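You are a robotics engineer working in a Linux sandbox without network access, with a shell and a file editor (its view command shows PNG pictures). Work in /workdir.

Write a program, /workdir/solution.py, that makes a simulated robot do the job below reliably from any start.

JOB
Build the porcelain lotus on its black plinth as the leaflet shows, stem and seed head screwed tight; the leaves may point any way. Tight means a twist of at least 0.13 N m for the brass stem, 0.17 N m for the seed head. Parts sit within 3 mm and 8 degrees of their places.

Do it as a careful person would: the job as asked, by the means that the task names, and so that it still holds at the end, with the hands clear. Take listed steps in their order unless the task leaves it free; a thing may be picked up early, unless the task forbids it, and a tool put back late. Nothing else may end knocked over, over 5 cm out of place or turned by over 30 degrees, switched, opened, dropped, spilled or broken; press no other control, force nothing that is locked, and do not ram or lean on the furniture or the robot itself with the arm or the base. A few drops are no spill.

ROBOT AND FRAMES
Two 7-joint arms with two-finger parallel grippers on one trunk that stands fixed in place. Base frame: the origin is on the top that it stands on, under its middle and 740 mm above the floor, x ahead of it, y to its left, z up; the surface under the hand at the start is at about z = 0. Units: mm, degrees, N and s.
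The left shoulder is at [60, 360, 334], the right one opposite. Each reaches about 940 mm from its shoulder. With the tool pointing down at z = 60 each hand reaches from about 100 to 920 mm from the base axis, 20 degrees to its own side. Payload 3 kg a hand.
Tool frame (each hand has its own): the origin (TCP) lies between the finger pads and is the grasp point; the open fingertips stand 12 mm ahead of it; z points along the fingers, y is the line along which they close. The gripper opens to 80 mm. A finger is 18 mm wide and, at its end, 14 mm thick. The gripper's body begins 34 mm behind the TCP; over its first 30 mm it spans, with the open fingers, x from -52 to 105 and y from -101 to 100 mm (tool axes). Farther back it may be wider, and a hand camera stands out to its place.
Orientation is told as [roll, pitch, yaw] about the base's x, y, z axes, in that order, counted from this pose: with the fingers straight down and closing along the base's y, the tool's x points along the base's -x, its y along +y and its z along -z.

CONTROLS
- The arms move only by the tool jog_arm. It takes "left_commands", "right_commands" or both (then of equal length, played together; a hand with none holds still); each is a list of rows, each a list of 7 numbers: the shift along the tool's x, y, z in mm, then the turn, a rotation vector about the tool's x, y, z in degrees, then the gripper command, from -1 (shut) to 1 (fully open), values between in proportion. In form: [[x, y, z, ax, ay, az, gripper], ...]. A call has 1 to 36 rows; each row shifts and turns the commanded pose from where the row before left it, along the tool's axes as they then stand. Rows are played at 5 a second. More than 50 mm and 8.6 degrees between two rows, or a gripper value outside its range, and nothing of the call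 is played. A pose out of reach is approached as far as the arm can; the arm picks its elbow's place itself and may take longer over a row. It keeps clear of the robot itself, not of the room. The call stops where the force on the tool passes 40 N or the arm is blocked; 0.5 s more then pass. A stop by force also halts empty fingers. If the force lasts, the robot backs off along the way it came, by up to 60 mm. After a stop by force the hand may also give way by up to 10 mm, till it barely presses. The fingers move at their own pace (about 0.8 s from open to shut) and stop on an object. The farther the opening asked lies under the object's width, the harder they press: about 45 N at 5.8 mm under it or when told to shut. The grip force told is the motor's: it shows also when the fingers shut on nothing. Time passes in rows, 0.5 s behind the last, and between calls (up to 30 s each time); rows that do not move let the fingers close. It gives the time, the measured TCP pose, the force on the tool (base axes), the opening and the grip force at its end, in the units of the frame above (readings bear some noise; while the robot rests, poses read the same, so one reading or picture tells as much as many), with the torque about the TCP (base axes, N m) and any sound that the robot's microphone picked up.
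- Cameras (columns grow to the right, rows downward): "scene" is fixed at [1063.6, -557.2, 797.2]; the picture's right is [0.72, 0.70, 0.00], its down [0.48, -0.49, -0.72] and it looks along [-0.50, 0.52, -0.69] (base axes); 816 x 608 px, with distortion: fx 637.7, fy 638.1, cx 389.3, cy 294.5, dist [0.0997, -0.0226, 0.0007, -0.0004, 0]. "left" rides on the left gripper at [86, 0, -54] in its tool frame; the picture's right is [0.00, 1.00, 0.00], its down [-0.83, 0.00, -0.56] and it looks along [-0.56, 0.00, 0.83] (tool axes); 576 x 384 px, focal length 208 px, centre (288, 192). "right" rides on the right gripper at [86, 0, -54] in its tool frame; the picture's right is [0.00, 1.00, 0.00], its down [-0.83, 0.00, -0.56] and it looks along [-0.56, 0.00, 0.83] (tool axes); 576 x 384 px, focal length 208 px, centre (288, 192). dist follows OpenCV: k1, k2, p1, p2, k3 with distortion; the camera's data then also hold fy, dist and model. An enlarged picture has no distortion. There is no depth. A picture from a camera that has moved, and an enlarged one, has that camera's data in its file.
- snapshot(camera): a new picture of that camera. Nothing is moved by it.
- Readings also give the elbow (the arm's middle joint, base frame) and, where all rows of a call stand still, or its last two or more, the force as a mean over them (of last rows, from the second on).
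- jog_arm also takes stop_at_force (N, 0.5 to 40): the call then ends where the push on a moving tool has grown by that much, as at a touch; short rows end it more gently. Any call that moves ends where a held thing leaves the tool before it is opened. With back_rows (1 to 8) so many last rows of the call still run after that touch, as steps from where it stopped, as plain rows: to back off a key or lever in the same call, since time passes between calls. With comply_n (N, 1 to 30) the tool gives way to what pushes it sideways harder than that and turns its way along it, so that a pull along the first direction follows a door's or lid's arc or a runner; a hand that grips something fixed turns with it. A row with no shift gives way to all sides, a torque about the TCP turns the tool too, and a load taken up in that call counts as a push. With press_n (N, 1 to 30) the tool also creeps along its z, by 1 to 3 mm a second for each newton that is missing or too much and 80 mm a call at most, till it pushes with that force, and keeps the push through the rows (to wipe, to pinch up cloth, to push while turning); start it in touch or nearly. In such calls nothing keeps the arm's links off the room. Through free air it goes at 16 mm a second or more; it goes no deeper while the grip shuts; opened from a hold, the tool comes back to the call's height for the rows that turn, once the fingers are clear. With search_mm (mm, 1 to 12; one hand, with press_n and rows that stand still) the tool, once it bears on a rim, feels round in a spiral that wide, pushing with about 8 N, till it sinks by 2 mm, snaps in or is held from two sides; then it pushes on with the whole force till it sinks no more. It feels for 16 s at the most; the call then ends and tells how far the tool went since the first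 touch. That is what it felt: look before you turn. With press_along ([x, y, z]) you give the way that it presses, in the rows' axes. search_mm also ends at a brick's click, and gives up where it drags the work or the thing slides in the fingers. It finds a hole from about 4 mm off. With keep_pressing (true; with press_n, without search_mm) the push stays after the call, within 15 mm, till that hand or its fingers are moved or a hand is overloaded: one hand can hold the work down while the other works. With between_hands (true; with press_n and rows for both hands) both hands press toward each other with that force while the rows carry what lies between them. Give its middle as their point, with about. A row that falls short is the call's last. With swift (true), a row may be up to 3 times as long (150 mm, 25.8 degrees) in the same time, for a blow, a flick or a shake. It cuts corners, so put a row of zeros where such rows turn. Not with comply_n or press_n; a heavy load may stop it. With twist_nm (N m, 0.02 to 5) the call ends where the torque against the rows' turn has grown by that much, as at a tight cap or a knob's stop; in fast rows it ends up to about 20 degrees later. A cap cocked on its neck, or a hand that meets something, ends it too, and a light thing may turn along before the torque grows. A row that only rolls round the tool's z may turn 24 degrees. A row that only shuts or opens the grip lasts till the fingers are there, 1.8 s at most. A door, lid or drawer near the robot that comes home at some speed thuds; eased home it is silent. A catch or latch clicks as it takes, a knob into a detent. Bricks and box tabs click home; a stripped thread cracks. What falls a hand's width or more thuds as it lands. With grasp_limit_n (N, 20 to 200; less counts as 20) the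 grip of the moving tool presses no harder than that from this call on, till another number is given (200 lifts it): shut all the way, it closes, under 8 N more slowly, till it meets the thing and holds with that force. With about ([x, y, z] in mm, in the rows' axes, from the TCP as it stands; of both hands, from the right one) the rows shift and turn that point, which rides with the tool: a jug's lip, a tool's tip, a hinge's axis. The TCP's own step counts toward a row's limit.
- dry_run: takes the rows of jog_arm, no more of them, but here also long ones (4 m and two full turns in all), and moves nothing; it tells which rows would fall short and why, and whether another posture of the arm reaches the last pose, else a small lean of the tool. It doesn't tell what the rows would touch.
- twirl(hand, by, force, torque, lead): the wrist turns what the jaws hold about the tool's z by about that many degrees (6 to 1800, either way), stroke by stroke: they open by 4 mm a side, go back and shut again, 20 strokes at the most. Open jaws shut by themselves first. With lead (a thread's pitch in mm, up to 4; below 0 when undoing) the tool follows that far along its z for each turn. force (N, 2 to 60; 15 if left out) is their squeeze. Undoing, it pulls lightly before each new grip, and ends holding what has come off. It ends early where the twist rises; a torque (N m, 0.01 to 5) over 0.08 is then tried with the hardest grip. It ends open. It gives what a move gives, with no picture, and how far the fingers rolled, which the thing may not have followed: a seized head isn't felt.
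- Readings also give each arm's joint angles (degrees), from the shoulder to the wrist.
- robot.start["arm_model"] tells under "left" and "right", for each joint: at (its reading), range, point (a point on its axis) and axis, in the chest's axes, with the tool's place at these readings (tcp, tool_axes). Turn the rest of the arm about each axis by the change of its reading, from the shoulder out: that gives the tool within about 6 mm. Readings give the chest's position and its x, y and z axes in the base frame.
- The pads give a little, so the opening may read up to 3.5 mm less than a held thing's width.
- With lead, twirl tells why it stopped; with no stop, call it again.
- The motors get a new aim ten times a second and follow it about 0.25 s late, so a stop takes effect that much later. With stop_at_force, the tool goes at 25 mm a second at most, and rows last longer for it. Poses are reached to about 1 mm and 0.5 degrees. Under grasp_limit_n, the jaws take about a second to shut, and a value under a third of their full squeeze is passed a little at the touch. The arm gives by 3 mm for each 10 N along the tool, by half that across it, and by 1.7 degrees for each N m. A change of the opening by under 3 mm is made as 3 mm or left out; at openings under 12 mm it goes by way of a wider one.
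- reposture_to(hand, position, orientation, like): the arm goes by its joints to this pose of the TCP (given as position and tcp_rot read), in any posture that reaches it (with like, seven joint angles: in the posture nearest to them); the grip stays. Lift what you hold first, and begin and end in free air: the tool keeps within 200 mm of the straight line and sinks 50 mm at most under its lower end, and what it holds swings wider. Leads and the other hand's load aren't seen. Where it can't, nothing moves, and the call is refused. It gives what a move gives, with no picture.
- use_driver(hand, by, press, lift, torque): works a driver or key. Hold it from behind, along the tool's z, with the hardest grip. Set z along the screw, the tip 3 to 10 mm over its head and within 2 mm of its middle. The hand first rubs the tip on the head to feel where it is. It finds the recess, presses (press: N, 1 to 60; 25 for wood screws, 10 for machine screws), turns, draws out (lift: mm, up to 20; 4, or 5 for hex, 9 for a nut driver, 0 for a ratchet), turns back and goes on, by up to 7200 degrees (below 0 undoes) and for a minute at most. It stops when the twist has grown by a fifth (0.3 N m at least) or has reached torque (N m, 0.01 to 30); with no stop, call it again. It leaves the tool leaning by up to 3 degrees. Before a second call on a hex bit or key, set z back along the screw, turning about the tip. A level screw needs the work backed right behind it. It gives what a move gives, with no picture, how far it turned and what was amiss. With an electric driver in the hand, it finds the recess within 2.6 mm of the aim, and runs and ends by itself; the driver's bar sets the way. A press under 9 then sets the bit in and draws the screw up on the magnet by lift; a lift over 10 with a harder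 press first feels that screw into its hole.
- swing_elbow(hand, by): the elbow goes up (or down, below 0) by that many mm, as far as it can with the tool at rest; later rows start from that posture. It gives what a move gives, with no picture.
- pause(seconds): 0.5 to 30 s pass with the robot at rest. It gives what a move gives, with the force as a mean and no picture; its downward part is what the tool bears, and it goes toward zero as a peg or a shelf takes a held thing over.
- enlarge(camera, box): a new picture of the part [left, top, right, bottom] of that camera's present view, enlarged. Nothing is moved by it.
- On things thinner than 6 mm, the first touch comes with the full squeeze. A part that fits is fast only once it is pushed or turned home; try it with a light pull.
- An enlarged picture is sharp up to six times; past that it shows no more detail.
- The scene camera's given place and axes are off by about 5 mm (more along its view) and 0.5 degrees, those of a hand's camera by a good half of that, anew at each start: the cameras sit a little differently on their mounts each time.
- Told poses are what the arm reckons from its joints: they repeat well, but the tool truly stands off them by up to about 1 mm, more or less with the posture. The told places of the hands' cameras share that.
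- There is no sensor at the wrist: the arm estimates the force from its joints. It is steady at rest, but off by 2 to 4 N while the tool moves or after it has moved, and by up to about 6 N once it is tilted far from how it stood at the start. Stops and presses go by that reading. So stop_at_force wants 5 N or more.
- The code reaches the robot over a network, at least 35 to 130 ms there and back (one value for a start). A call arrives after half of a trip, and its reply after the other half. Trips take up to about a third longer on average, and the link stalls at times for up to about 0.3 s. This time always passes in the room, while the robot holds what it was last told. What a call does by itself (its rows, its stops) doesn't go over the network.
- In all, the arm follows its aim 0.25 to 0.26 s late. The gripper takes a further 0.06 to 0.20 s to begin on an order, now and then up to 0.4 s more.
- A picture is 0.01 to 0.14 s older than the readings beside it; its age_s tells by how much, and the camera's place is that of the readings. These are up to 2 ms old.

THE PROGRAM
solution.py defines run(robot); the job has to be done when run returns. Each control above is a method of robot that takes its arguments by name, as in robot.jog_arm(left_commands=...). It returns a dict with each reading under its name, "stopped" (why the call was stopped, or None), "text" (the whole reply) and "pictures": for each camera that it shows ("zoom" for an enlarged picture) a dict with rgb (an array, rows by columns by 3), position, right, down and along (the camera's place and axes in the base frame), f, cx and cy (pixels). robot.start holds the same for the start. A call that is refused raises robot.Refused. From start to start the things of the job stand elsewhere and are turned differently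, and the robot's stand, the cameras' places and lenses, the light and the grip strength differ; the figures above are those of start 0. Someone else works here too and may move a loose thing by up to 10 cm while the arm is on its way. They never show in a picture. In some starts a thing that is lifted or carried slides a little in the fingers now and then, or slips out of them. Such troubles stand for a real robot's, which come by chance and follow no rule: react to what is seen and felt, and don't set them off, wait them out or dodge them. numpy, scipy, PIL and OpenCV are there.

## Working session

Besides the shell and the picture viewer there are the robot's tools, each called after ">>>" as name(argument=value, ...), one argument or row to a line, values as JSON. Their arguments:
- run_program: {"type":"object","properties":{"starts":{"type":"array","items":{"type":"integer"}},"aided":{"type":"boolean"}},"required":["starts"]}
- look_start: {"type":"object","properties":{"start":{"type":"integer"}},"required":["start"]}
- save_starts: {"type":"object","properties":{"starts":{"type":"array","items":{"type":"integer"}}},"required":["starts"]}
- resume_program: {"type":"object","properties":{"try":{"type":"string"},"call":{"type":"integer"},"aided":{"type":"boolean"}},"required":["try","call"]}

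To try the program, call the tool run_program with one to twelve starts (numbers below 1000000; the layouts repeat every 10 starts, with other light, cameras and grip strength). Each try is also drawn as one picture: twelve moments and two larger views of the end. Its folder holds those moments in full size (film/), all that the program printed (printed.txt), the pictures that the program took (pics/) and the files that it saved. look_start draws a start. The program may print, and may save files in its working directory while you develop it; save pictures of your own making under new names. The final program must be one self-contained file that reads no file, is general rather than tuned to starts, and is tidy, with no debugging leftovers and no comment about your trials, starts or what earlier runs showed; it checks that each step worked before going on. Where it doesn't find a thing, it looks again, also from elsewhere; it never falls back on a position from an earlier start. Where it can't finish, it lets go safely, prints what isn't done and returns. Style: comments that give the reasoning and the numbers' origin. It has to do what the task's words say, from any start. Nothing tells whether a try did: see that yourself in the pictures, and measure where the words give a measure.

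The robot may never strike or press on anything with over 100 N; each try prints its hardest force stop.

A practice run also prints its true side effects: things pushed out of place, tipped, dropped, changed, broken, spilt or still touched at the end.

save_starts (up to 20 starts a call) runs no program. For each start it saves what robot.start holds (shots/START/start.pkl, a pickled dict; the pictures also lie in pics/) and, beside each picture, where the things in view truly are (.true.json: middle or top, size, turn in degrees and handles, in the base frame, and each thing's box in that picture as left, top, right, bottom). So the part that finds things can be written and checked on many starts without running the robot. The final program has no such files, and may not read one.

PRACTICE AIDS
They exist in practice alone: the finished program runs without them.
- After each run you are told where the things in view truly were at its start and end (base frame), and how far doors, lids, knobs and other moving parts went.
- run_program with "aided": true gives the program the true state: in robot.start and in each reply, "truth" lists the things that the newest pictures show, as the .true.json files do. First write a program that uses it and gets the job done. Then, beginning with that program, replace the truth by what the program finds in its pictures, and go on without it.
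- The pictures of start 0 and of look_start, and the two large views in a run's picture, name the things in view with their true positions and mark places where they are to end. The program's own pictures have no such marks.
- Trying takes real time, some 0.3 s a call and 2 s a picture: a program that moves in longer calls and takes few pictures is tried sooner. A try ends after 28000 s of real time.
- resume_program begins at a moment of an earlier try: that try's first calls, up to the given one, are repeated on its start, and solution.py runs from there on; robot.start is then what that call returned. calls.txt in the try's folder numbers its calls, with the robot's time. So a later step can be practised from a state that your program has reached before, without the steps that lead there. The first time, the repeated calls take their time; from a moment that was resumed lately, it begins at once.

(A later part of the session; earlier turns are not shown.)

```bash
cd /workdir/work && cat src/parts.py
```

```text
# ---------------------------------------------------------------- the parts
# Sizes are in mm, measured on the parts. A part's origin is the middle of its underside, z runs
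# along its bore, and x points to a petal's tip or to the leaf's blade.

def hub(height):
    """An 18 mm hub with a 9 mm bore; both edges lie 1 mm down, under their chamfers."""
    return np.vstack([circle(4.5, height - 1), circle(9.15, height - 1, side=1)])


def barrel(height):
    """A hub that stands free, so that its whole outside shows."""
    underside = [circle(9.15, 1, cap=-1, side=1), circle(4.5, 1, cap=-1)]
    return np.vstack([hub(height), *underside, flanks(9.15, 1, height - 1, 6)])


def petals(count, radius, height, inward, downward, breadth=1.0):
    """The rim from each tip toward the next notch; it falls inward and downward as a parabola."""
    s = np.linspace(0, 1, 9)
    r, z = radius - inward[0] * s - inward[1] * s ** 2, height - downward[0] * s - downward[1] * s ** 2
    angles = [(k + way * breadth * s / 2) * 2 * np.pi / count for k in range(count) for way in (1, -1)]
    return np.vstack([curve(np.column_stack([r * np.cos(a), r * np.sin(a), z]))[1:-1] for a in angles])


def blade(middle, radius):
    stalk = [line([10, y, 7], [middle - radius, y, 7], 5) for y in (-2.5, 2.5)]
    return np.vstack([circle(radius, 11.3, count=40, x=middle), *stalk])


def block(half, height):
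    """Top edges (1 mm down, as they are rounded) and foot edges of a square block."""
    return np.vstack([line(half * (heading(a) - heading(a + 90)) + z * UP,
                           half * (heading(a) + heading(a + 90)) + z * UP, 14, cap * UP, heading(a))
                      for a in (0, 90, 180, 270) for z, cap in ((height - 1, 1), (0.5, -1))])


def threaded_end(top, length):
    """An M8 end: its flat, the taper under it, and the thread down to where it stops."""
    return np.vstack([circle(3.3, top, count=16), circle(4.0, top - 2.5, count=16),
                      flanks(4.15, top - length + 2, top - 3, 4), circle(4.2, top - length, cap=-1, side=1, count=16)])


@dataclass(eq=False)
class Kind:
    name: str
    colour: tuple       # log(red / green), log(blue / green), log(green), less those of the table
    size: float         # radius of its patch of colour, seen from above
    reach: float        # how far it extends from its axis
    top: float          # its height
    shape: np.ndarray
    height: float = 0   # what it adds to the stack
    period: float = 0   # the turn that repeats its outline; 0 if it is round


STEM_LENGTH, PLINTH_TOP, STUD_TOP = 181.0, 30.0, 41.0
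FOOT = np.vstack([circle(12, 16, side=1), circle(11.7, 0.5, cap=-1, side=1), flanks(12, 0, 16, 3)])
TIP = np.vstack([threaded_end(STEM_LENGTH, 13.5), flanks(4.1, 135, STEM_LENGTH - 13, 8)])
STUD = threaded_end(STUD_TOP, STUD_TOP - PLINTH_TOP)
POD = np.vstack([circle(13.4, 26, side=1, count=32), circle(13.2, 13, cap=-1, side=1), flanks(13.2, 13, 25, 4),
                 circle(7.6, 0, cap=-1, side=1, count=16), circle(4.2, 0, cap=-1, count=12)])
HUB_TOP = np.vstack([hub(1.3), circle(5.8, 1.3), circle(8, 1.3)])      # in the hand it shows 1.3 mm too high
SEEDS = np.vstack([circle(2.1, 26.9, count=8, x=x, y=y)
                   for x, y, _ in [0 * UP] + [7.85 * heading(k * 360 / 7) for k in range(7)]])

PLINTH = Kind('plinth', (-0.16, 0.25, -0.73), 55, 78, STUD_TOP, block(55, PLINTH_TOP), period=90)
STEM = Kind('stem', (0.2, -0.45, -0.7), 12, 12, STEM_LENGTH, np.vstack([FOOT, flanks(4.1, 20, 135, 16), TIP]), 16)
ROD = Kind('stem', STEM.colour, 12, 12, STEM_LENGTH, np.vstack([FOOT, flanks(4.1, 20, 165, 16)]), 16)
BEAD = Kind('bead', (-0.40, -0.15, -0.40), 9, 9, 18, barrel(18), 18)
LARGE_LEAF = Kind('large leaf', (-0.67, -0.04, -0.40), 38, 102, 14, np.vstack([hub(14), blade(64.3, 38.1)]), 14, 360)
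SMALL_LEAF = Kind('small leaf', (-0.67, -0.04, -0.40), 27, 80, 14, np.vstack([hub(14), blade(53.2, 27.1)]), 14, 360)
LEAF_HUB = Kind("leaf's hub", LARGE_LEAF.colour, 9, 9, 14, barrel(14), 14)
SEPALS = Kind('sepal ring', (-0.32, -0.32, -0.16), 32, 36, 12,
              np.vstack([hub(12), petals(5, 35.7, 9.5, (2.6, 2.3), (0.4, 2.3), 0.62)]), 12, 72)
WIDEST = Kind('widest ring', (-0.09, 0.20, 0.06), 56, 62, 43,
              np.vstack([hub(15), petals(8, 61.7, 42.8, (5.5, 4.1), (12.8, 9.6))]), 15, 45)
WIDE = Kind('wide ring', (0.06, 0.24, -0.12), 47, 52, 39,
            np.vstack([hub(15), petals(8, 51.9, 38.6, (4.6, 3.2), (12.2, 8.7))]), 15, 45)
NARROW = Kind('narrow ring', (0.30, 0.35, -0.56), 38, 41, 32,
              np.vstack([hub(15), petals(7, 40.8, 31.6, (3.6, 1.8), (9.3, 7.4))]), 15, 360 / 7)
SMALLEST = Kind('smallest ring', (0.62, 0.52, -1.17), 27, 29, 24,
                np.vstack([hub(15), petals(6, 28.9, 23.8, (2.5, 0.4), (6.3, 5.4))]), 15, 60)
SEED_HEAD = Kind('seed head', (-0.02, -0.66, 0.03), 13, 14, 26, np.vstack([POD, SEEDS]), 26, 360 / 7)
LEAVES, RINGS = (LARGE_LEAF, SMALL_LEAF), (WIDEST, WIDE, NARROW, SMALLEST)
BOWLS = RINGS[:3]       # wide enough for the fingers to reach the hub
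KINDS = (PLINTH, STEM, BEAD, *LEAVES, SEPALS, *RINGS, SEED_HEAD)
# The ways a part can rest: its tilt, and the height of its origin over what it rests on.
RESTS = {kind: [(0, 0)] for kind in KINDS} | {
    STEM: [(0, 0), (92.6, 12)], BEAD: [(0, 0), (90, 9)],
    SEED_HEAD: [(0, 0), (71, 7.2), (90, 13.4), (180, 27), (45, 5.4), (107, 20.4)]}      # the last two lean on a board

WOODS = [(0, 0, 0), (0.06, 0.04, -0.5), (0.08, 0.0, -1.1), (0.22, -0.14, -0.35)]    # table, board, shade, floor
PALETTE = WOODS + sorted({kind.colour for kind in KINDS})
BOARD = 10.0                                                                         # the boards' thickness
# How high a thing of each colour may stand; the thin stem is left out.
TOPS = np.float32([0, BOARD, 0, 0] + [BOARD + max(k.top * (k is not STEM) for k in KINDS if k.colour == colour)
                                      for colour in PALETTE[len(WOODS):]])
GREENS = [PALETTE.index(kind.colour) for kind in (BEAD, LARGE_LEAF, SEPALS)]


@dataclass
class Part:
    kind: Kind
    place: np.ndarray
    axes: np.ndarray

    @property
    def tilt(self):
        return np.degrees(np.arccos(np.clip(self.axes[2, 2], -1, 1)))

    @property
    def yaw(self):
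        a = self.axes
        return np.degrees(np.arctan2(a[1, 0] - a[0, 1], a[0, 0] + a[1, 1]))

    @property
    def points(self):
        return self.place + self.kind.shape[:, :3] @ self.axes.T

    def at(self, z):
        return self.place + z * self.axes[:, 2]

    def reversed(self):
        """End for end, which to a bead is all the same."""
        return Part(self.kind, self.at(self.kind.top), self.axes @ turn([1, 0, 0], 180))

    def moved(self, p, R):
        return Part(self.kind, p + R @ self.place, R @ self.axes)

    def seen_from(self, p, R):
        return self.moved(-R.T @ p, R.T)

    def score(self, views):
        return scores(self.kind.shape, views, self.place[None], self.axes[None], 0.3)[0]


# ---------------------------------------------------------------- finding them

LEVEL, FLAT = np.eye(3)[None], np.eye(3)[:2]      # the one upright pose; the two level directions


def grid(*axes):
    return np.stack(np.meshgrid(*axes, indexing='ij'), -1).reshape(-1, len(axes)).astype(float)


def steps(limit, step):
    return np.arange(-limit, limit + step / 2, step)


def log_colour(rgb):
    red, green, blue = np.moveaxis(np.log(rgb + 4), -1, 0)
    return np.stack([red - green, blue - green, green], -1)


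def table_colour(view):
    """The bare table is the brighter half of what lies in front of the robot. Colours are told
    against it, which takes out the light's strength and the camera's cast."""
    pixels = view.project(grid(np.arange(330, 690, 8), steps(550, 8), [0]))
    colours = log_colour(view.sample(view.rgb, pixels[view.inside(pixels) & (pixels[:, 1] < FINGER_ROW)]))
    return np.median(colours[colours[:, 2] > np.percentile(colours[:, 2], 55)], axis=0)


def classify(colours):
    """Index of the nearest colour of the palette; brightness counts little, as shade changes it."""
    weights = np.float32([1, 1, 0.25])
    palette = np.float32(PALETTE) * weights
    return ((palette ** 2).sum(1) - 2 * (colours * weights) @ palette.T).argmin(-1)


def share(mask, inner, outer):
    """How much of the ring between these radii (mm) is filled, on a map of 2 mm cells."""
    r = np.hypot(*np.meshgrid(*[steps(2 * int(outer / 2), 2)] * 2))
    kernel = np.float32((r >= inner) & (r <= outer))
    return cv2.filter2D(np.float32(mask), -1, kernel / kernel.sum())


FINGER_ROW = 244        # the open fingers begin below this row of a hand camera's whole picture


class Survey:
    """A whole picture, sorted by colour: where parts may lie, and what is in a hand's way."""

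    def __init__(self, view):
        self.view, self.table = view, table_colour(view)
        self.labels = np.uint8(classify(log_colour(view.rgb) - self.table))
        self.labels[FINGER_ROW:] = 0
        self.leaflet, self.edges = self.blank_leaflet(), []
        xs, ys = np.arange(120, 720, 2), view.eye[1] + steps(420, 2)
        ys = ys[abs(ys) < 585]      # the table ends at about x = 712 and y = 600
        self.cells = grid(xs, ys, [20]).reshape(len(xs), len(ys), 3)        # at a part's mid height

    def blank_leaflet(self):
        """The leaflet is the long white patch that runs out of the picture's top. Its drawings
        would pass for parts, so it is blanked. Gives points of its foot."""
        white = cv2.morphologyEx(np.uint8(self.labels == PALETTE.index(WIDEST.colour)), cv2.MORPH_CLOSE, np.ones((3, 3)))
        for outline in cv2.findContours(white, cv2.RETR_EXTERNAL, cv2.CHAIN_APPROX_SIMPLE)[0]:
            rim = self.view.onto(outline[:, 0], 0)
            if outline[:, 0, 1].min() == 0 and np.ptp(rim[:, 1]) > 190:
                cv2.fillConvexPoly(self.labels, cv2.convexHull(outline), 0)
                return rim[rim[:, 0] > rim[:, 0].max() - 40]

    def look_up(self, image, points):
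        return cv2.remap(image, np.float32(self.view.project(points)), None, cv2.INTER_NEAREST)

    def spots(self, kind):
        """Merit and place of where such a part may be: a disc of its size full of its colour,
        with little of that colour around it."""
        if kind is STEM:
            return self.rods()
        own = np.float32(self.labels == PALETTE.index(kind.colour))
        like = np.float32(np.isin(self.labels, GREENS)) if kind is BEAD else own
        merit = (share(self.look_up((own + like) / 2, self.cells), 0, kind.size)
                 - share(self.look_up(like, self.cells), kind.size + 4, 1.2 * kind.size + 8))
        return [(merit[at], self.cells[at][None]) for at in self.peaks(merit, max(kind.size, 16))]

    def rods(self):
        """Merit and ends of thin brass lines as long as the stem, upright or lying."""
        own = np.float32(self.labels == PALETTE.index(STEM.colour))
        lines = [(70 * UP, UP)] + [(-8 * UP, heading(a)) for a in range(0, 180, 6)]        # middle, direction
        filled = [np.mean([self.look_up(own, self.cells + middle + t * way) for t in steps(84, 21)], axis=0)
                  for middle, way in lines]
        merits = np.array([share(line, 0, 2) - share(line, 12, 16) for line in filled])
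        merits[0] *= 1.3        # seen from aside, an upright line also passes for a lying one
        found = []
        for at in self.peaks(merits.max(0), 60):
            middle, way = lines[merits[:, at[0], at[1]].argmax()]
            found.append((merits.max(0)[at], self.cells[at] + middle + np.outer([-90, 90], way)))
        return found

    def peaks(self, merit, apart):
        merit, found = merit.copy(), []
        while merit.max() > 0.25 and len(found) < 5:
            found.append(np.unravel_index(merit.argmax(), merit.shape))
            merit[np.linalg.norm(self.cells - self.cells[found[-1]], axis=-1) < apart] = 0
        return found

    def note_edges(self, views, part):
        """A board may have the table's colour, but enlarged views show its straight edges."""
        middle, turns = part.at(part.kind.height / 2) * [1, 1, 0], spins(360, 3)
        places = (middle + np.arange(11, 33.0)[:, None, None] * turns[:, :, 0]).reshape(-1, 3)
        turns = np.tile(turns, (22, 1, 1))
        merits = scores(line([0, -30, BOARD], [0, 30, BOARD], 24), views, places, turns, 1)
        self.edges = [(places[i], turns[i, :, 0]) for i in np.argsort(-merits)[:6] if merits[i] > 0.45]      # grain: 0.4

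    def from_leaflet(self, points):
        """How far these points are from the leaflet, which leans back at 55 degrees."""
        if self.leaflet is None:
            return np.full(points.shape[:-1], np.inf)
        before = (points - self.leaflet[:, 0].max() * np.eye(3)[0]) @ turn([0, 1, 0], 55) @ UP
        beside = np.maximum(self.leaflet[:, 1].min() - points[..., 1], points[..., 1] - self.leaflet[:, 1].max())
        return np.where(np.minimum(before, beside) > 0, np.hypot(before, beside), np.maximum(before, beside))

    def crowding(self, points, target):
        """For each row of points, how deep they reach into things other than the target. A point
        can be inside a thing only if it shows on its patch of colour and lies under its top."""
        tops = cv2.medianBlur(TOPS[self.labels], 3)
        outline = self.view.project(np.vstack([target.points, target.points * [1, 1, 0] + BOARD * UP]))
        own = cv2.fillConvexPoly(np.zeros_like(self.labels), cv2.convexHull(np.int32(outline)), 1)
        tops[cv2.dilate(own, np.ones((5, 5))) > 0] = 0
        depth = sum(weight * np.maximum(self.look_up(cv2.dilate(tops, np.ones((size, size))), points) - points[..., 2], 0)
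                    for size, weight in ((3, 1.0), (11, 0.1)))      # touching counts more than coming close
        depth += np.maximum(14 - self.from_leaflet(points), 0)
        for place, outward in self.edges:
            depth += ((points - place) @ outward > -2) * np.maximum(BOARD + 3 - points[..., 2], 0)
        return depth.sum(-1)


def best_pose(shape, views, places, turns, slack):
    """The best of these poses; places and turns are paired as numpy broadcasts them."""
    places, turns = np.broadcast_arrays(np.asarray(places)[..., None], turns)
    places, turns = places[..., 0].reshape(-1, 3), turns.reshape(-1, 3, 3)
    best = np.concatenate([scores(shape, views, places[i:i + 2000], turns[i:i + 2000], slack)
                           for i in range(0, len(places), 2000)]).argmax()
    return places[best], turns[best]


def leanings(limit, step):
    """Rotations that lean the z axis every way, by up to `limit` degrees."""
    leans = grid(steps(limit, step), steps(limit, step), [0])
    return turn(leans[np.linalg.norm(leans, axis=1) <= limit + 1], 1)


def spins(period, step):
    return turn(grid([0], [0], np.arange(0, max(period, 1), step)), 1)


def dark_spots(view, near, within):
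    """Pixels that may be a hub's bore: much darker than the ring around them."""
    scale, grey = view.pixels_per_mm(near), view.even.sum(2)
    depth = cv2.GaussianBlur(grey, (0, 0), 6 * scale) / (cv2.GaussianBlur(grey, (0, 0), 2 * scale) + 0.15)
    rows, columns = np.nonzero((depth == cv2.dilate(depth, np.ones((15, 15)))) & (depth > 1.15))
    spots = np.column_stack([columns, rows])[np.argsort(-depth[rows, columns])]
    return spots[np.linalg.norm(spots - view.project(near), axis=1) < within * scale][:4]


def patches(mask, view, near, size):
    """The middles of the patches of about this size and place; larger ones have run together with others."""
    outlines = cv2.findContours(cv2.medianBlur(np.uint8(mask), 7), cv2.RETR_EXTERNAL, cv2.CHAIN_APPROX_SIMPLE)[0]
    radius = size * view.pixels_per_mm(near)
    moments = [cv2.moments(cv2.convexHull(outline)) for outline in outlines]
    middles = [np.array([m['m10'], m['m01']]) / m['m00'] for m in moments if 0.5 < m['m00'] / radius ** 2 < 10]
    return [middle for middle in middles if np.linalg.norm(middle - view.project(near)) < 3.5 * radius]


def patch_middle(kind, views, near, table):
    """The middle of a small part, from its patch of colour in two views. Their told places
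    disagree by a millimetre or two, too much for so small a thing, so they are moved to agree."""
    rays = {}
    for view in views:
        labels = classify(log_colour(cv2.blur(view.rgb, (5, 5))) - table)
        middles = (patches(np.isin(labels, GREENS) & (kind is BEAD), view, near, kind.size)
                   or patches(labels == PALETTE.index(kind.colour), view, near, kind.size))
        if middles:
            ray = view.onto(min(middles, key=lambda m: np.linalg.norm(m - view.project(near))), 0) - view.eye
            rays[view] = np.eye(3) - np.outer(ray, ray) / (ray @ ray)       # takes out what runs along the ray
    middle = np.linalg.solve(sum(rays.values(), 1e-3 * np.eye(3)),
                             sum((across @ view.eye for view, across in rays.items()), 1e-3 * near))
    for view, across in rays.items():
        view.eye[0] += np.clip(across @ (middle - view.eye), -1.5, 1.5)[0] * (kind is BEAD)
    return middle


def first_guesses(kind, views, spot, table):
    """Rough poses of a loose part near this spot."""
    near = spot.mean(0)
    if kind is STEM and np.ptp(spot[:, 2]) > 0:     # upright; the survey tells its distance only to 40 mm
        places = near * [1, 1, 0] + grid(steps(42, 1.5), steps(42, 1.5), [0, BOARD, PLINTH_TOP])
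        yield best_pose(kind.shape, views, places, LEVEL, 1)
    elif kind is STEM:
        for foot, tip in (spot, spot[::-1]):
            axes, turns = righting(UP, tip - foot), righting(UP, tip - foot) @ leanings(12, 3)
            middles = near + grid(steps(6, 3), steps(6, 3), steps(24, 4)) @ axes.T
            yield best_pose(kind.shape[::2], views, middles[:, None] - 90 * turns[:, :, 2], turns, 2)
    elif kind in (BEAD, SEED_HEAD):
        middle = patch_middle(kind, views, near, table) * [1, 1, 0]
        for tilt, lift in RESTS[kind]:
            turns = spins(360 * (tilt % 180 > 0), 7.5) @ turn([0, 1, 0], tilt)
            places = middle + grid(steps(3, 1), steps(3, 1), [lift, BOARD + lift])[:, None]
            place, axes = best_pose(POD if kind is SEED_HEAD else kind.shape, views,
                                    places - 0.55 * kind.top * turns[:, :, 2] * [1, 1, 0], turns, 1)
            yield best_pose(kind.shape, views, place, axes @ spins(kind.period, 5), 1)
    else:
        for pixel in dark_spots(views[0], near, kind.reach - kind.size + 25 + np.ptp(spot[:, 1]) / 2):
            tops = views[0].onto(pixel, near[2] + np.arange(-12.0, 50.0, 2.0))
            top, axes = best_pose(hub(0), views, tops[:, None], leanings(45, 15), 1.5)
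            top, axes = refine(hub(0), views, top, axes, np.eye(3), axes.T[:2], (2, 1.5, 1))
            if scores(hub(0), views, top[None], axes[None], 0.5)[0] > 0.3:
                leans = leanings(27, 9 if kind in LEAVES else 4.5) @ axes
                turns = (leans[:, None] @ spins(kind.period, 3)).reshape(-1, 3, 3)
                yield best_pose(kind.shape[::2], views, top - kind.height * turns[:, :, 2], turns, 2)


def colour_fits(part, view, table):
    """Whether the part has its kind's colour. A leaf's hub and stalk fit either leaf, so its blade
    must be green up to the rim. These hubs look much like beads, so a bead must stand clear of green."""
    def colours(pixels):
        return log_colour(view.sample(view.rgb, pixels)) - table

    def filled(points, labels):
        return np.isin(classify(colours(view.project(points))), labels).mean()

    kind, around = part.kind, np.array([heading(a) for a in range(0, 360, 10)])
    if kind is STEM:
        return filled(np.linspace(part.at(20), part.at(170)), PALETTE.index(kind.colour)) > 0.25    # the rest may gleam
    if kind in LEAVES:
        return filled(part.place + (0.85 * kind.size * around + [kind.reach - kind.size, 0, 11]) @ part.axes.T, GREENS) > 0.6
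    pixels = trace(kind.shape, view, part.place[None], part.axes[None])[0][0]
    middle = view.project(part.at(9)) if kind is BEAD else pixels.mean(0)
    seen = PALETTE[classify(np.median(colours(middle + 0.85 * (pixels - middle)), axis=0))]
    if kind is BEAD:
        return seen in (BEAD.colour, SEPALS.colour) and filled(part.at(9) + 20 * around, GREENS) < 0.4
    return seen == kind.colour or (kind in RINGS and part.score([view]) > 0.62)      # glare may bleach its petals


def fitted(kind, views, place, axes):
    """The part, fitted freely from this rough pose."""
    return Part(kind, *refine(kind.shape, views, place, axes, np.eye(3), axes.T[:3 if kind.period else 2]))


def rested(part, views):
    """The free fit scatters by 3 mm in height and some degrees in tilt. So the part is taken to
    stand or lie flat on the table or on a board, unless that fits clearly worse."""
    kind, axis = part.kind, part.axes[:, 2]
    tilt, lift = min(RESTS[kind], key=lambda rest: abs(rest[0] - part.tilt))
    axes = righting(axis, turn(heading(np.degrees(np.arctan2(axis[1], axis[0])) + 90), tilt) @ UP) @ part.axes
    place = part.at(kind.height) - kind.height * axes[:, 2]
    for z in np.array([0, BOARD, PLINTH_TOP]) + lift:
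        if abs(place[2] - z) < 4.5:
            place[2] = z
    flat = Part(kind, *refine(kind.shape, views, place, axes, FLAT, UP if kind.period or tilt else ()))
    slight = np.linalg.norm(axes[:, 2] - part.axes[:, 2]) * max(kind.reach, kind.top) < 3.5
    return flat if slight or flat.score(views) > part.score(views) - 0.05 else part


def recognise(kind, views, spot, table):
    """Score and pose of such a part near this spot, from two enlarged views."""
    parts = [rested(fitted(kind, views, *guess), views) for guess in first_guesses(kind, views, spot, table)]
    found = [(part.score(views), part) for part in parts if colour_fits(part, views[0], table)]
    return max(found, key=lambda pair: pair[0], default=(0, None))


def from_near_by(view, part):
    """The part in a close, slanting view. Only this tells for sure which way a bead lies."""
    kind, lying = part.kind, part.tilt > 60
    open_to_doubt = lying and kind is BEAD
    turns = spins(360 * open_to_doubt, 7.5) @ part.axes @ spins(kind.period * lying, 4)
    middles = part.at(kind.top / 2) + grid(steps(4, 1), steps(4, 1), steps(BOARD * open_to_doubt, BOARD))
    guess = best_pose(kind.shape, [view], middles[:, None] - kind.top / 2 * turns[:, :, 2], turns, 1)
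    return Part(kind, *refine(kind.shape, [view], *guess, FLAT, UP if kind.period or lying else ()))


def part_in_hand(view, was, R):
    """Score and pose of a held part, which may have slid along the pads, swung about the line
    between them, or turned. A ring's petals are modelled only to 2 mm, so they tell just its turn.
    Its hub alone gives no distance, but it lies in the pads' groove and can only slide down."""
    kind, up = was.kind, was.axes[:, 2]
    core = HUB_TOP if kind in (SEPALS, *RINGS) else kind.shape - kind.height * np.eye(13)[2]      # origin at the top
    ways = np.array([up] if kind in (SEPALS, *BOWLS) else [up, np.cross(R[:, 1], up)])
    tops = was.at(kind.height) + grid(np.arange(-9, 3.5, 0.75), steps(4.5, 0.75))[:, :len(ways)] @ ways
    fits = []
    for swings, doubt in ((steps(0, 1), 0), (steps(20, 5), 0.08)):       # swung far, a round top looks the same again
        turns = turn(np.outer(swings, R[:, 1]), 1) @ was.axes
        top, axes = best_pose(core, [view], np.unique(tops, axis=0)[:, None], turns, 0.7)
        top, axes = refine(core, [view], top, axes, ways, R[:, 1], (1, 1, 0.6, 0.6, 0.4))
        fits.append((scores(core, [view], top[None], axes[None], 0.3)[0] - doubt, top - kind.height * axes[:, 2], axes))
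    score, place, axes = max(fits, key=lambda fit: fit[0])
    if kind.period:
        place, axes = best_pose(kind.shape, [view], place, axes @ spins(kind.period, 2), 1.5)
        place, axes = refine(kind.shape, [view], place, axes, (), axes[:, 2])
    return score, Part(kind, place, axes)


def stem_in_hand(view, was, p, R):
    """The held stem. Along the fingers it lies in the pads' groove; across them it may lie anywhere.
    The camera tells its slide only to 3 mm, so a smaller change than twice that is not believed."""
    length, swings = (p - was.place) @ was.axes[:, 2], turn(np.outer(steps(8, 0.4), R[:, 1]), 1) @ was.axes
    across = abs(was.axes[:, 2] @ R[:, 2]) < 0.5
    pivot = was.at(length) if across else p
    places = pivot - (length + np.arange(-9, 33.0))[:, None, None] * swings[:, :, 2]
    slid = np.linalg.norm(best_pose(STEM.shape[::2], [view], places, swings, 1.2)[0] - pivot)
    length = slid if abs(slid - length) > 6 else length
    shape = STEM.shape - length * np.eye(13)[2]         # with its origin between the pads
    pivots = pivot + np.outer(steps(4 * across, 1), R[:, 2])[:, None]
    guess = best_pose(shape, [view], pivots, swings, 1)
    pivot, axes = refine(shape, [view], *guess, R[:, 2] if across else (), was.axes.T[:2])
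    stem = Part(STEM, pivot - length * axes[:, 2], axes)
    return stem.score([view]), stem
```

```bash
cd /workdir/work && cat src/vision.py; cat src/dev.py
```

```text
# ---------------------------------------------------------------- pictures and edge fitting

class View:
    """One picture of a hand camera, its told place corrected by the camera's mount error."""

    def __init__(self, picture, mount):
        axes = np.column_stack([picture['right'], picture['down'], picture['along']])
        self.eye = np.array(picture['position'], float) + axes @ mount[:3]
        self.axes = axes @ turn(mount[3:], 1)
        self.f, self.centre = picture['f'], np.array([picture['cx'], picture['cy']]) - 0.5
        self.rgb = np.float32(picture['rgb'])
        self.even = cv2.GaussianBlur(self.rgb, (0, 0), 1.0) / (np.median(self.rgb) + 30)
        self.fields = {}

    def project(self, points):
        q = (points - self.eye) @ self.axes
        return self.centre + self.f * q[..., :2] / np.maximum(q[..., 2:], 1.0)

    def onto(self, pixels, z):
        """Where the rays through these pixels meet the height z."""
        flat = (np.asarray(pixels, float) - self.centre) / self.f
        rays = flat @ self.axes[:, :2].T + self.axes[:, 2]
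        return self.eye + rays * (np.asarray(z, float) - self.eye[2])[..., None] / rays[..., 2:]

    def pixels_per_mm(self, point):
        return self.f / max((point - self.eye) @ self.axes[:, 2], 1.0)

    def inside(self, pixels):
        return np.all((pixels > 1) & (pixels < np.array(self.rgb.shape[1::-1]) - 2), axis=-1)

    def sample(self, image, pixels):
        flat = np.float32(pixels).reshape(-1, pixels.shape[-2], 2)
        values = cv2.remap(image, flat, None, cv2.INTER_LINEAR, borderMode=cv2.BORDER_REPLICATE)
        return values.reshape(pixels.shape[:-1] + image.shape[2:])

    def edge_field(self, blur):
        """Products of the colour gradient (xx, xy, yy), scaled so that a step reads the same
        at any blur."""
        if blur not in self.fields:
            soft = cv2.GaussianBlur(self.even, (0, 0), blur)
            gx, gy = (cv2.Sobel(soft, cv2.CV_32F, *d) * np.hypot(blur, 1.5) / 3.2 for d in ((1, 0), (0, 1)))
            self.fields[blur] = np.dstack([(a * b).sum(2) for a, b in ((gx, gx), (gx, gy), (gy, gy))])
        return self.fields[blur]


# A shape is an array with one row for each edge point: place, tangent, the normals of the two
# faces that meet there, and a radius. A row with a radius lies on the part's axis and stands
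# for the outline of a cylinder, which depends on where it is seen from.

def curve(points, face_a=0.0, face_b=0.0, radius=0.0):
    rows = np.zeros((len(points), 13))
    tangents = np.gradient(points, axis=0)
    rows[:, :3], rows[:, 3:6] = points, tangents / np.linalg.norm(tangents, axis=1, keepdims=True)
    rows[:, 6:9], rows[:, 9:12], rows[:, 12] = face_a, face_b, radius
    return rows


def line(a, b, count, *more):
    return curve(np.linspace(a, b, count + 2, dtype=float)[1:-1], *more)


def circle(radius, z, cap=1, side=0, count=24, x=0.0, y=0.0):
    """A rim, seen if its cap (facing up, or down for -1) or its side is."""
    angles = np.arange(-1, count + 1) * 2 * np.pi / count
    out = np.column_stack([np.cos(angles), np.sin(angles), 0 * angles])
    return curve(out * radius + [x, y, z], cap * UP, side * out + cap * UP * (side == 0))[1:-1]


def flanks(radius, low, high, count):
    return np.vstack([line(low * UP, high * UP, count, 0, 0, r) for r in (radius, -radius)])


def trace(shape, view, places, turns):
    """Pixels, unit normals and visibility of the shape's points, for many poses at once."""
    sight = np.einsum('nji,nj->ni', turns, view.eye - places)[:, None] - shape[:, :3]
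    across = np.stack([-sight[..., 1], sight[..., 0], 0 * sight[..., 0]], -1)
    local = shape[:, :3] + shape[:, 12:] * across / (np.linalg.norm(across, axis=-1, keepdims=True) + 1e-9)
    points = places[:, None] + local @ turns.transpose(0, 2, 1)
    pixels = view.project(points)
    along = view.project(points + shape[:, 3:6] @ turns.transpose(0, 2, 1)) - pixels
    normals = along[..., ::-1] * [1, -1] / (np.linalg.norm(along, axis=-1, keepdims=True) + 1e-9)
    facing = np.maximum((sight * shape[:, 6:9]).sum(-1), (sight * shape[:, 9:12]).sum(-1)) >= 0
    return pixels, normals, facing


def scores(shape, views, places, turns, slack):
    """For each pose, the share of its edge points that have an edge within about `slack` mm."""
    total = 0.0
    for view in views:
        pixels, n, facing = trace(shape, view, places, turns)
        blur = round(max(0.6 * slack * view.pixels_per_mm(places[0]), 1.0))
        xx, xy, yy = np.moveaxis(view.sample(view.edge_field(blur), pixels), -1, 0)
        across = xx * n[..., 0] ** 2 + 2 * xy * n[..., 0] * n[..., 1] + yy * n[..., 1] ** 2
        step = np.sqrt(np.maximum(across - 2 * (xx + yy - across), 0))     # only edges that run our way
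        total += (step / (step + 0.12) * facing * view.inside(pixels)).sum(1) / facing.sum(1)
    return total / len(views)


def nearest_edges(view, pixels, normals, reach):
    """Offset along each normal (pixels) to the best edge within reach, and its weight."""
    offsets = np.arange(-np.ceil(reach) - 2, np.ceil(reach) + 3)
    strips = view.sample(view.even, pixels[:, None] + offsets[:, None] * normals[:, None])
    slope = np.linalg.norm(strips[:, 2:] - strips[:, :-2], axis=2)
    before, middle, after = slope[:, :-2], slope[:, 1:-1], slope[:, 2:]
    merit = middle * ((middle >= before) & (middle >= after)) * np.exp(-(offsets[2:-2] / reach) ** 2)
    best = np.arange(len(pixels)), merit.argmax(1)
    peak = 0.5 * (after - before)[best] / ((2 * middle - before - after)[best] + 1e-6)
    return offsets[2:-2][best[1]] + np.clip(peak, -0.5, 0.5), (merit[best] / (merit[best] + 0.08)) ** 2


def descend(traces, count, stiffness, reaches):
    """Robust Gauss-Newton fit of `count` parameters to the nearest edges. traces(x) gives, for
    rows x of parameters, (view, pixels per mm, pixels, normals, visibility) of each view."""
    x = np.zeros(count)
    for reach in reaches:
        matrix, vector = np.diag(stiffness * np.ones(count)), -stiffness * x
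        for view, scale, pixels, normals, facing in traces(x + np.vstack([0 * x, 0.1 * np.eye(count)])):
            offsets, weights = nearest_edges(view, pixels[0], normals[0], max(reach * scale, 2.0))
            offsets = offsets / scale
            weights *= facing[0] * view.inside(pixels[0]) / (1 + (2.5 * offsets / reach) ** 2)
            slopes = ((pixels[1:] - pixels[0]) * normals[0]).sum(-1) / (0.1 * scale)
            matrix, vector = matrix + (slopes * weights) @ slopes.T, vector + slopes @ (weights * offsets)
        x = x + np.linalg.solve(matrix, vector)
    return x


def refine(shape, views, place, axes, shifts, spins=(), reaches=(2, 2, 1.5, 1, 1, 0.6, 0.6)):
    """Fits a pose, letting it shift along `shifts` and turn about `spins` (base frame)."""
    shifts, spins = np.reshape(shifts, (-1, 3)), np.reshape(spins, (-1, 3))

    def poses(x):
        return place + x[:, :len(shifts)] @ shifts, turn(x[:, len(shifts):] @ spins, 1) @ axes

    def traces(x):
        return [(view, view.pixels_per_mm(place), *trace(shape, view, *poses(x))) for view in views]

    places, turns = poses(descend(traces, len(shifts) + len(spins), 1e-3, reaches)[None])
    return places[0], turns[0]


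def pad_edges(opening):
    """Edges of the black finger pads (tool frame) that a hand camera sees: the tip, the two
    seams with the white finger, and the far lower edge."""
    edges = [([8.75, 2, 8.5], [8.75, 8.7, 8.5], 8), ([8.75, 9.75, 7.5], [8.75, 9.75, -7], 12),
             ([6.7, 7.45, -8], [-7.7, 7.45, -8], 10), ([-8.75, 2, -6.75], [-8.75, 6.4, -6.75], 6)]
    return np.vstack([line(*((np.array([a, b]) + [0, opening / 2, 0]) * [1, side, 1]), count)
                      for a, b, count in edges for side in (1, -1)])


def mount_error(picture, tool_place, tool_axes, opening):
    """How far the camera truly sits from its told place (shift, turn; its own axes), from where
    its picture shows the pads. Only the roll of the turn can be told from them."""
    view, shape = View(picture, np.zeros(6)), pad_edges(opening)
    shifts = grid(steps(9, 1), steps(9, 1), steps(15, 1.5)) @ view.axes.T
    place, axes = best_pose(shape, [view], tool_place + shifts, tool_axes[None], 0.9)
    place, axes = refine(shape, [view], place, axes, np.eye(3), view.axes[:, 2], (1.5, 1, 1, 0.5, 0.5))
    back = tool_axes @ axes.T
    eye = tool_place + back @ (view.eye - place)
    error = np.r_[(eye - view.eye) @ view.axes, Rotation.from_matrix(back).as_rotvec(degrees=True) @ view.axes]
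    return error, scores(shape, [view], place[None], axes[None], 0.2)[0]


# ---- development logging
import pickle, functools, traceback, time as _time
_LOG, _TXT, _CTX = [], open('log.txt', 'w'), ['']
np.set_printoptions(suppress=True, precision=2, linewidth=200)
_NAMES = {"leaf's hub": 'leaf', 'plinth': 'plinth', 'stem': 'brass', 'bead': 'bead', 'large leaf': 'large', 'small leaf': 'small lotus', 'sepal ring': 'sepal', 'widest ring': 'widest',
          'wide ring': 'wide p', 'narrow ring': 'narrow', 'smallest ring': 'smallest', 'seed head': 'seed'}
_ST = dict(clock=0, truth=None)
def note(*a):
    print(f"[{_ST['clock']:6.1f}]", *a, file=_TXT, flush=True)
def _ps(p): return f'{p.kind.name} {p.place} ax {np.degrees(p.axes[:, 2])} yaw {p.yaw:.1f}'
def _tr(kind, near):
    T = [t for t in _ST['truth'] or [] if _NAMES[kind.name] in t['name']]
    if not T: return ''
    t = min(T, key=lambda t: np.linalg.norm(np.array(t['centre']) - near)); return f"TRUE {t['centre']} yaw {t['yaw']} tilt {t['tilt']}"
class _Spy:
    def __init__(s, robot): s._r = robot
    def __getattr__(s, n):
        f = getattr(s._r, n)
        if n in ('start', 'Refused'): return f
        def g(**k):
            r = f(**k)
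            _ST['clock'] = r.get('clock', _ST['clock'])
            if _ST['clock'] > _ST.get('cap', 2000): raise RuntimeError('clock cap')
            if r.get('truth'): _ST['truth'] = r['truth']
            if n == 'jog_arm':
                h = 'left' if 'left_commands' in k else 'right'
                snd = [l for l in r['text'].split('\n') if 'sound' in l.lower()]
                _LOG.append(dict(tag='jog', ctx=_CTX[-1], hand=h, clock=r['clock'], rows=k[h + '_commands'], opts={a: b for a, b in k.items() if 'commands' not in a},
                                 r={a: b for a, b in r.items() if a not in ('pictures', 'truth')}))
                if r['stopped'] or snd or 'short' in r['text']: note('   jog', _CTX[-1], h, (r['stopped'] or '')[:60], snd, [l[:90] for l in r['text'].split('\n') if 'short' in l], r[h + '_position'], r[h + '_force'], r[h + '_width'])
            return r
        return g
def _wrap(owner, name, after=None):
    f = owner[name] if isinstance(owner, dict) else getattr(owner, name)
    @functools.wraps(f)
    def g(*a, **k):
        _CTX.append(name)
        try:
            r = f(*a, **k)
        except Setback as e:
            if not hasattr(e, 'told'): e.told = note('SETBACK in', name, e)
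            raise
        finally:
            _CTX.pop()
        if after: after(r, *a, **k)
        return r
    owner.__setitem__(name, g) if isinstance(owner, dict) else setattr(owner, name, g)
def _pic(pic, hand, box=None):
    d = {k: v for k, v in pic.items() if k != 'rgb'}; d['png'] = cv2.imencode('.jpg', pic['rgb'], [1, 96, cv2.IMWRITE_JPEG_SAMPLING_FACTOR, cv2.IMWRITE_JPEG_SAMPLING_FACTOR_444])[1]
    _ST['n'] = _ST.get('n', -1) + 1
    _LOG.append(dict(tag='pic', n=_ST['n'], ctx='/'.join(_CTX[1:]), hand=hand.name, p=hand.p.copy(), R=hand.R.copy(), width=hand.width, mount=hand.mount, pic=d, truth=_ST['truth'], clock=_ST['clock'],
                     held=hand.held and (hand.held.kind.name, hand.held.place.copy(), hand.held.axes.copy()), step=_ST.get('step')))
_wrap(Hand, 'picture', _pic)
_wrap(Hand, 'calibrate', lambda r, h: note('mount', h.name, h.mount))
_score = Part.score
def _sc(p, views):
    s = _score(p, views); _ST['score'] = s
    if _CTX[-1] not in ('recognise', 'part_in_hand'): note(f"  #{_ST['n']} {_CTX[-1]} {s:.2f}", _ps(p), _tr(p.kind, p.place))
    return s
Part.score = _sc
_wrap(globals(), 'recognise', lambda r, kind, views, near, table: note(f"  #{_ST['n']} recognise {kind.name} at {near.mean(0)} {r[0]:.2f}", r[1] and _ps(r[1]), _tr(kind, near.mean(0))))
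_wrap(globals(), 'part_in_hand', lambda r, *a: note(f"  #{_ST['n']} look_in_hand {r[0]:.2f}", _ps(r[1]), _tr(r[1].kind, r[1].place)))
_wrap(globals(), 'stem_in_hand')
_wrap(Hand, 'look_in_hand', lambda r, h: note('    held', _ps(h.held), 'w', h.width))
_wrap(Lotus, 'choose_grasp', lambda r, s, h, *a: note('  grasp', h.name, r[0], round(h.split(r[1])[0]), h.split(r[1])[1], 'out', r[2]))
_wrap(Lotus, 'pick_up', lambda r, s, h, *a: note('    picked', _ps(h.held), 'w', h.width, h.reply[h.name + '_grasp_force']))
_wrap(Lotus, 'sight_post', lambda r, s, h: note(f"  #{_ST['n']} post", r, 'plinth', s.plinth.place))
_wrap(Lotus, 'thread', lambda r, s, h: note('  threaded base', h.held.moved(h.p, h.R).place, 'lowest', round(s.lowest_base(h), 1), 'tcp', h.p, round(h.split(h.R)[0]), h.split(h.R)[1], h.reply[h.name + '_force']))
def _tq(r, h, *a):
    note('    turn', h.name, round(a[-2] if len(a) > 2 else a[-1] if np.ndim(a[0]) else a[0]), 'T', h.reply[h.name + '_ft_torque'], 'F', h.reply[h.name + '_force'], h.reply[h.name + '_grasp_force'], h.width, h.p)
_wrap(Hand, 'swivel', _tq); _wrap(Arm, 'roll', lambda r, h, *a: a[0] > 0 and _tq(r, h, *a))
_wrap(Lotus, 'hold_plinth', lambda r, s, h: note('  hold', h.name, h.p, h.reply[h.name + '_force']))
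_wrap(Lotus, 'feel_foot', lambda r, s, h: note('    felt', _ps(h.held)))
for _n in ('find', 'find_plinth', 'fit_plinth', 'inspect', 'screw', 'tighten_foot', 'tighten_head', 'put_back', 'set_aside', 'clear_hands', 'approach', 'line_up', 'true_up'): _wrap(Lotus, _n)
_wrap(Hand, 'unwind', lambda r, h: note('  UNWIND', h.name, h.p, np.round(h.joints), h.reply['stopped']))
for _n in ('survey', 'let_go', 'look_at'): _wrap(Hand, _n)
_add = Lotus.add
def _add2(s, kind, *a):
    pickle.dump(_LOG, open('log.pkl', 'wb'))
    _ST['step'] = (len(s.stack), kind.name); note('==', len(s.stack), kind.name, 'elbows', [h.reply[h.name + '_elbow'] for h in s.hands]); return _add(s, kind, *a)
Lotus.add = _add2
def _all(tag):
    note('ALL', tag, ' '.join(f"{t['name'][:10].replace(' ', '_')}:{t['centre'][2]:.0f}/{t['yaw']:.0f}/{t['tilt']}" for t in _ST['truth'] or [] if abs(t['centre'][1]) < 130 and 'leaflet' not in t['name']))
_wrap(Lotus, 'side_view', lambda r, s, h, k: _all('inspect'))
_wrap(Lotus, 'turn_ring', lambda r, s, h, ring, d: note('  TURN_RING', ring.kind.name, round(d, 1)))
_wrap(Lotus, 'stroke', lambda r, s, *a: s.stack and _all('stroke'))
_run = run
def run(robot):
    try:
        _run(_Spy(robot))
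        note('END')
    except Exception:
        note(traceback.format_exc()); print(traceback.format_exc()[-600:])
    finally:
        pickle.dump(_LOG, open('log.pkl', 'wb'))
```

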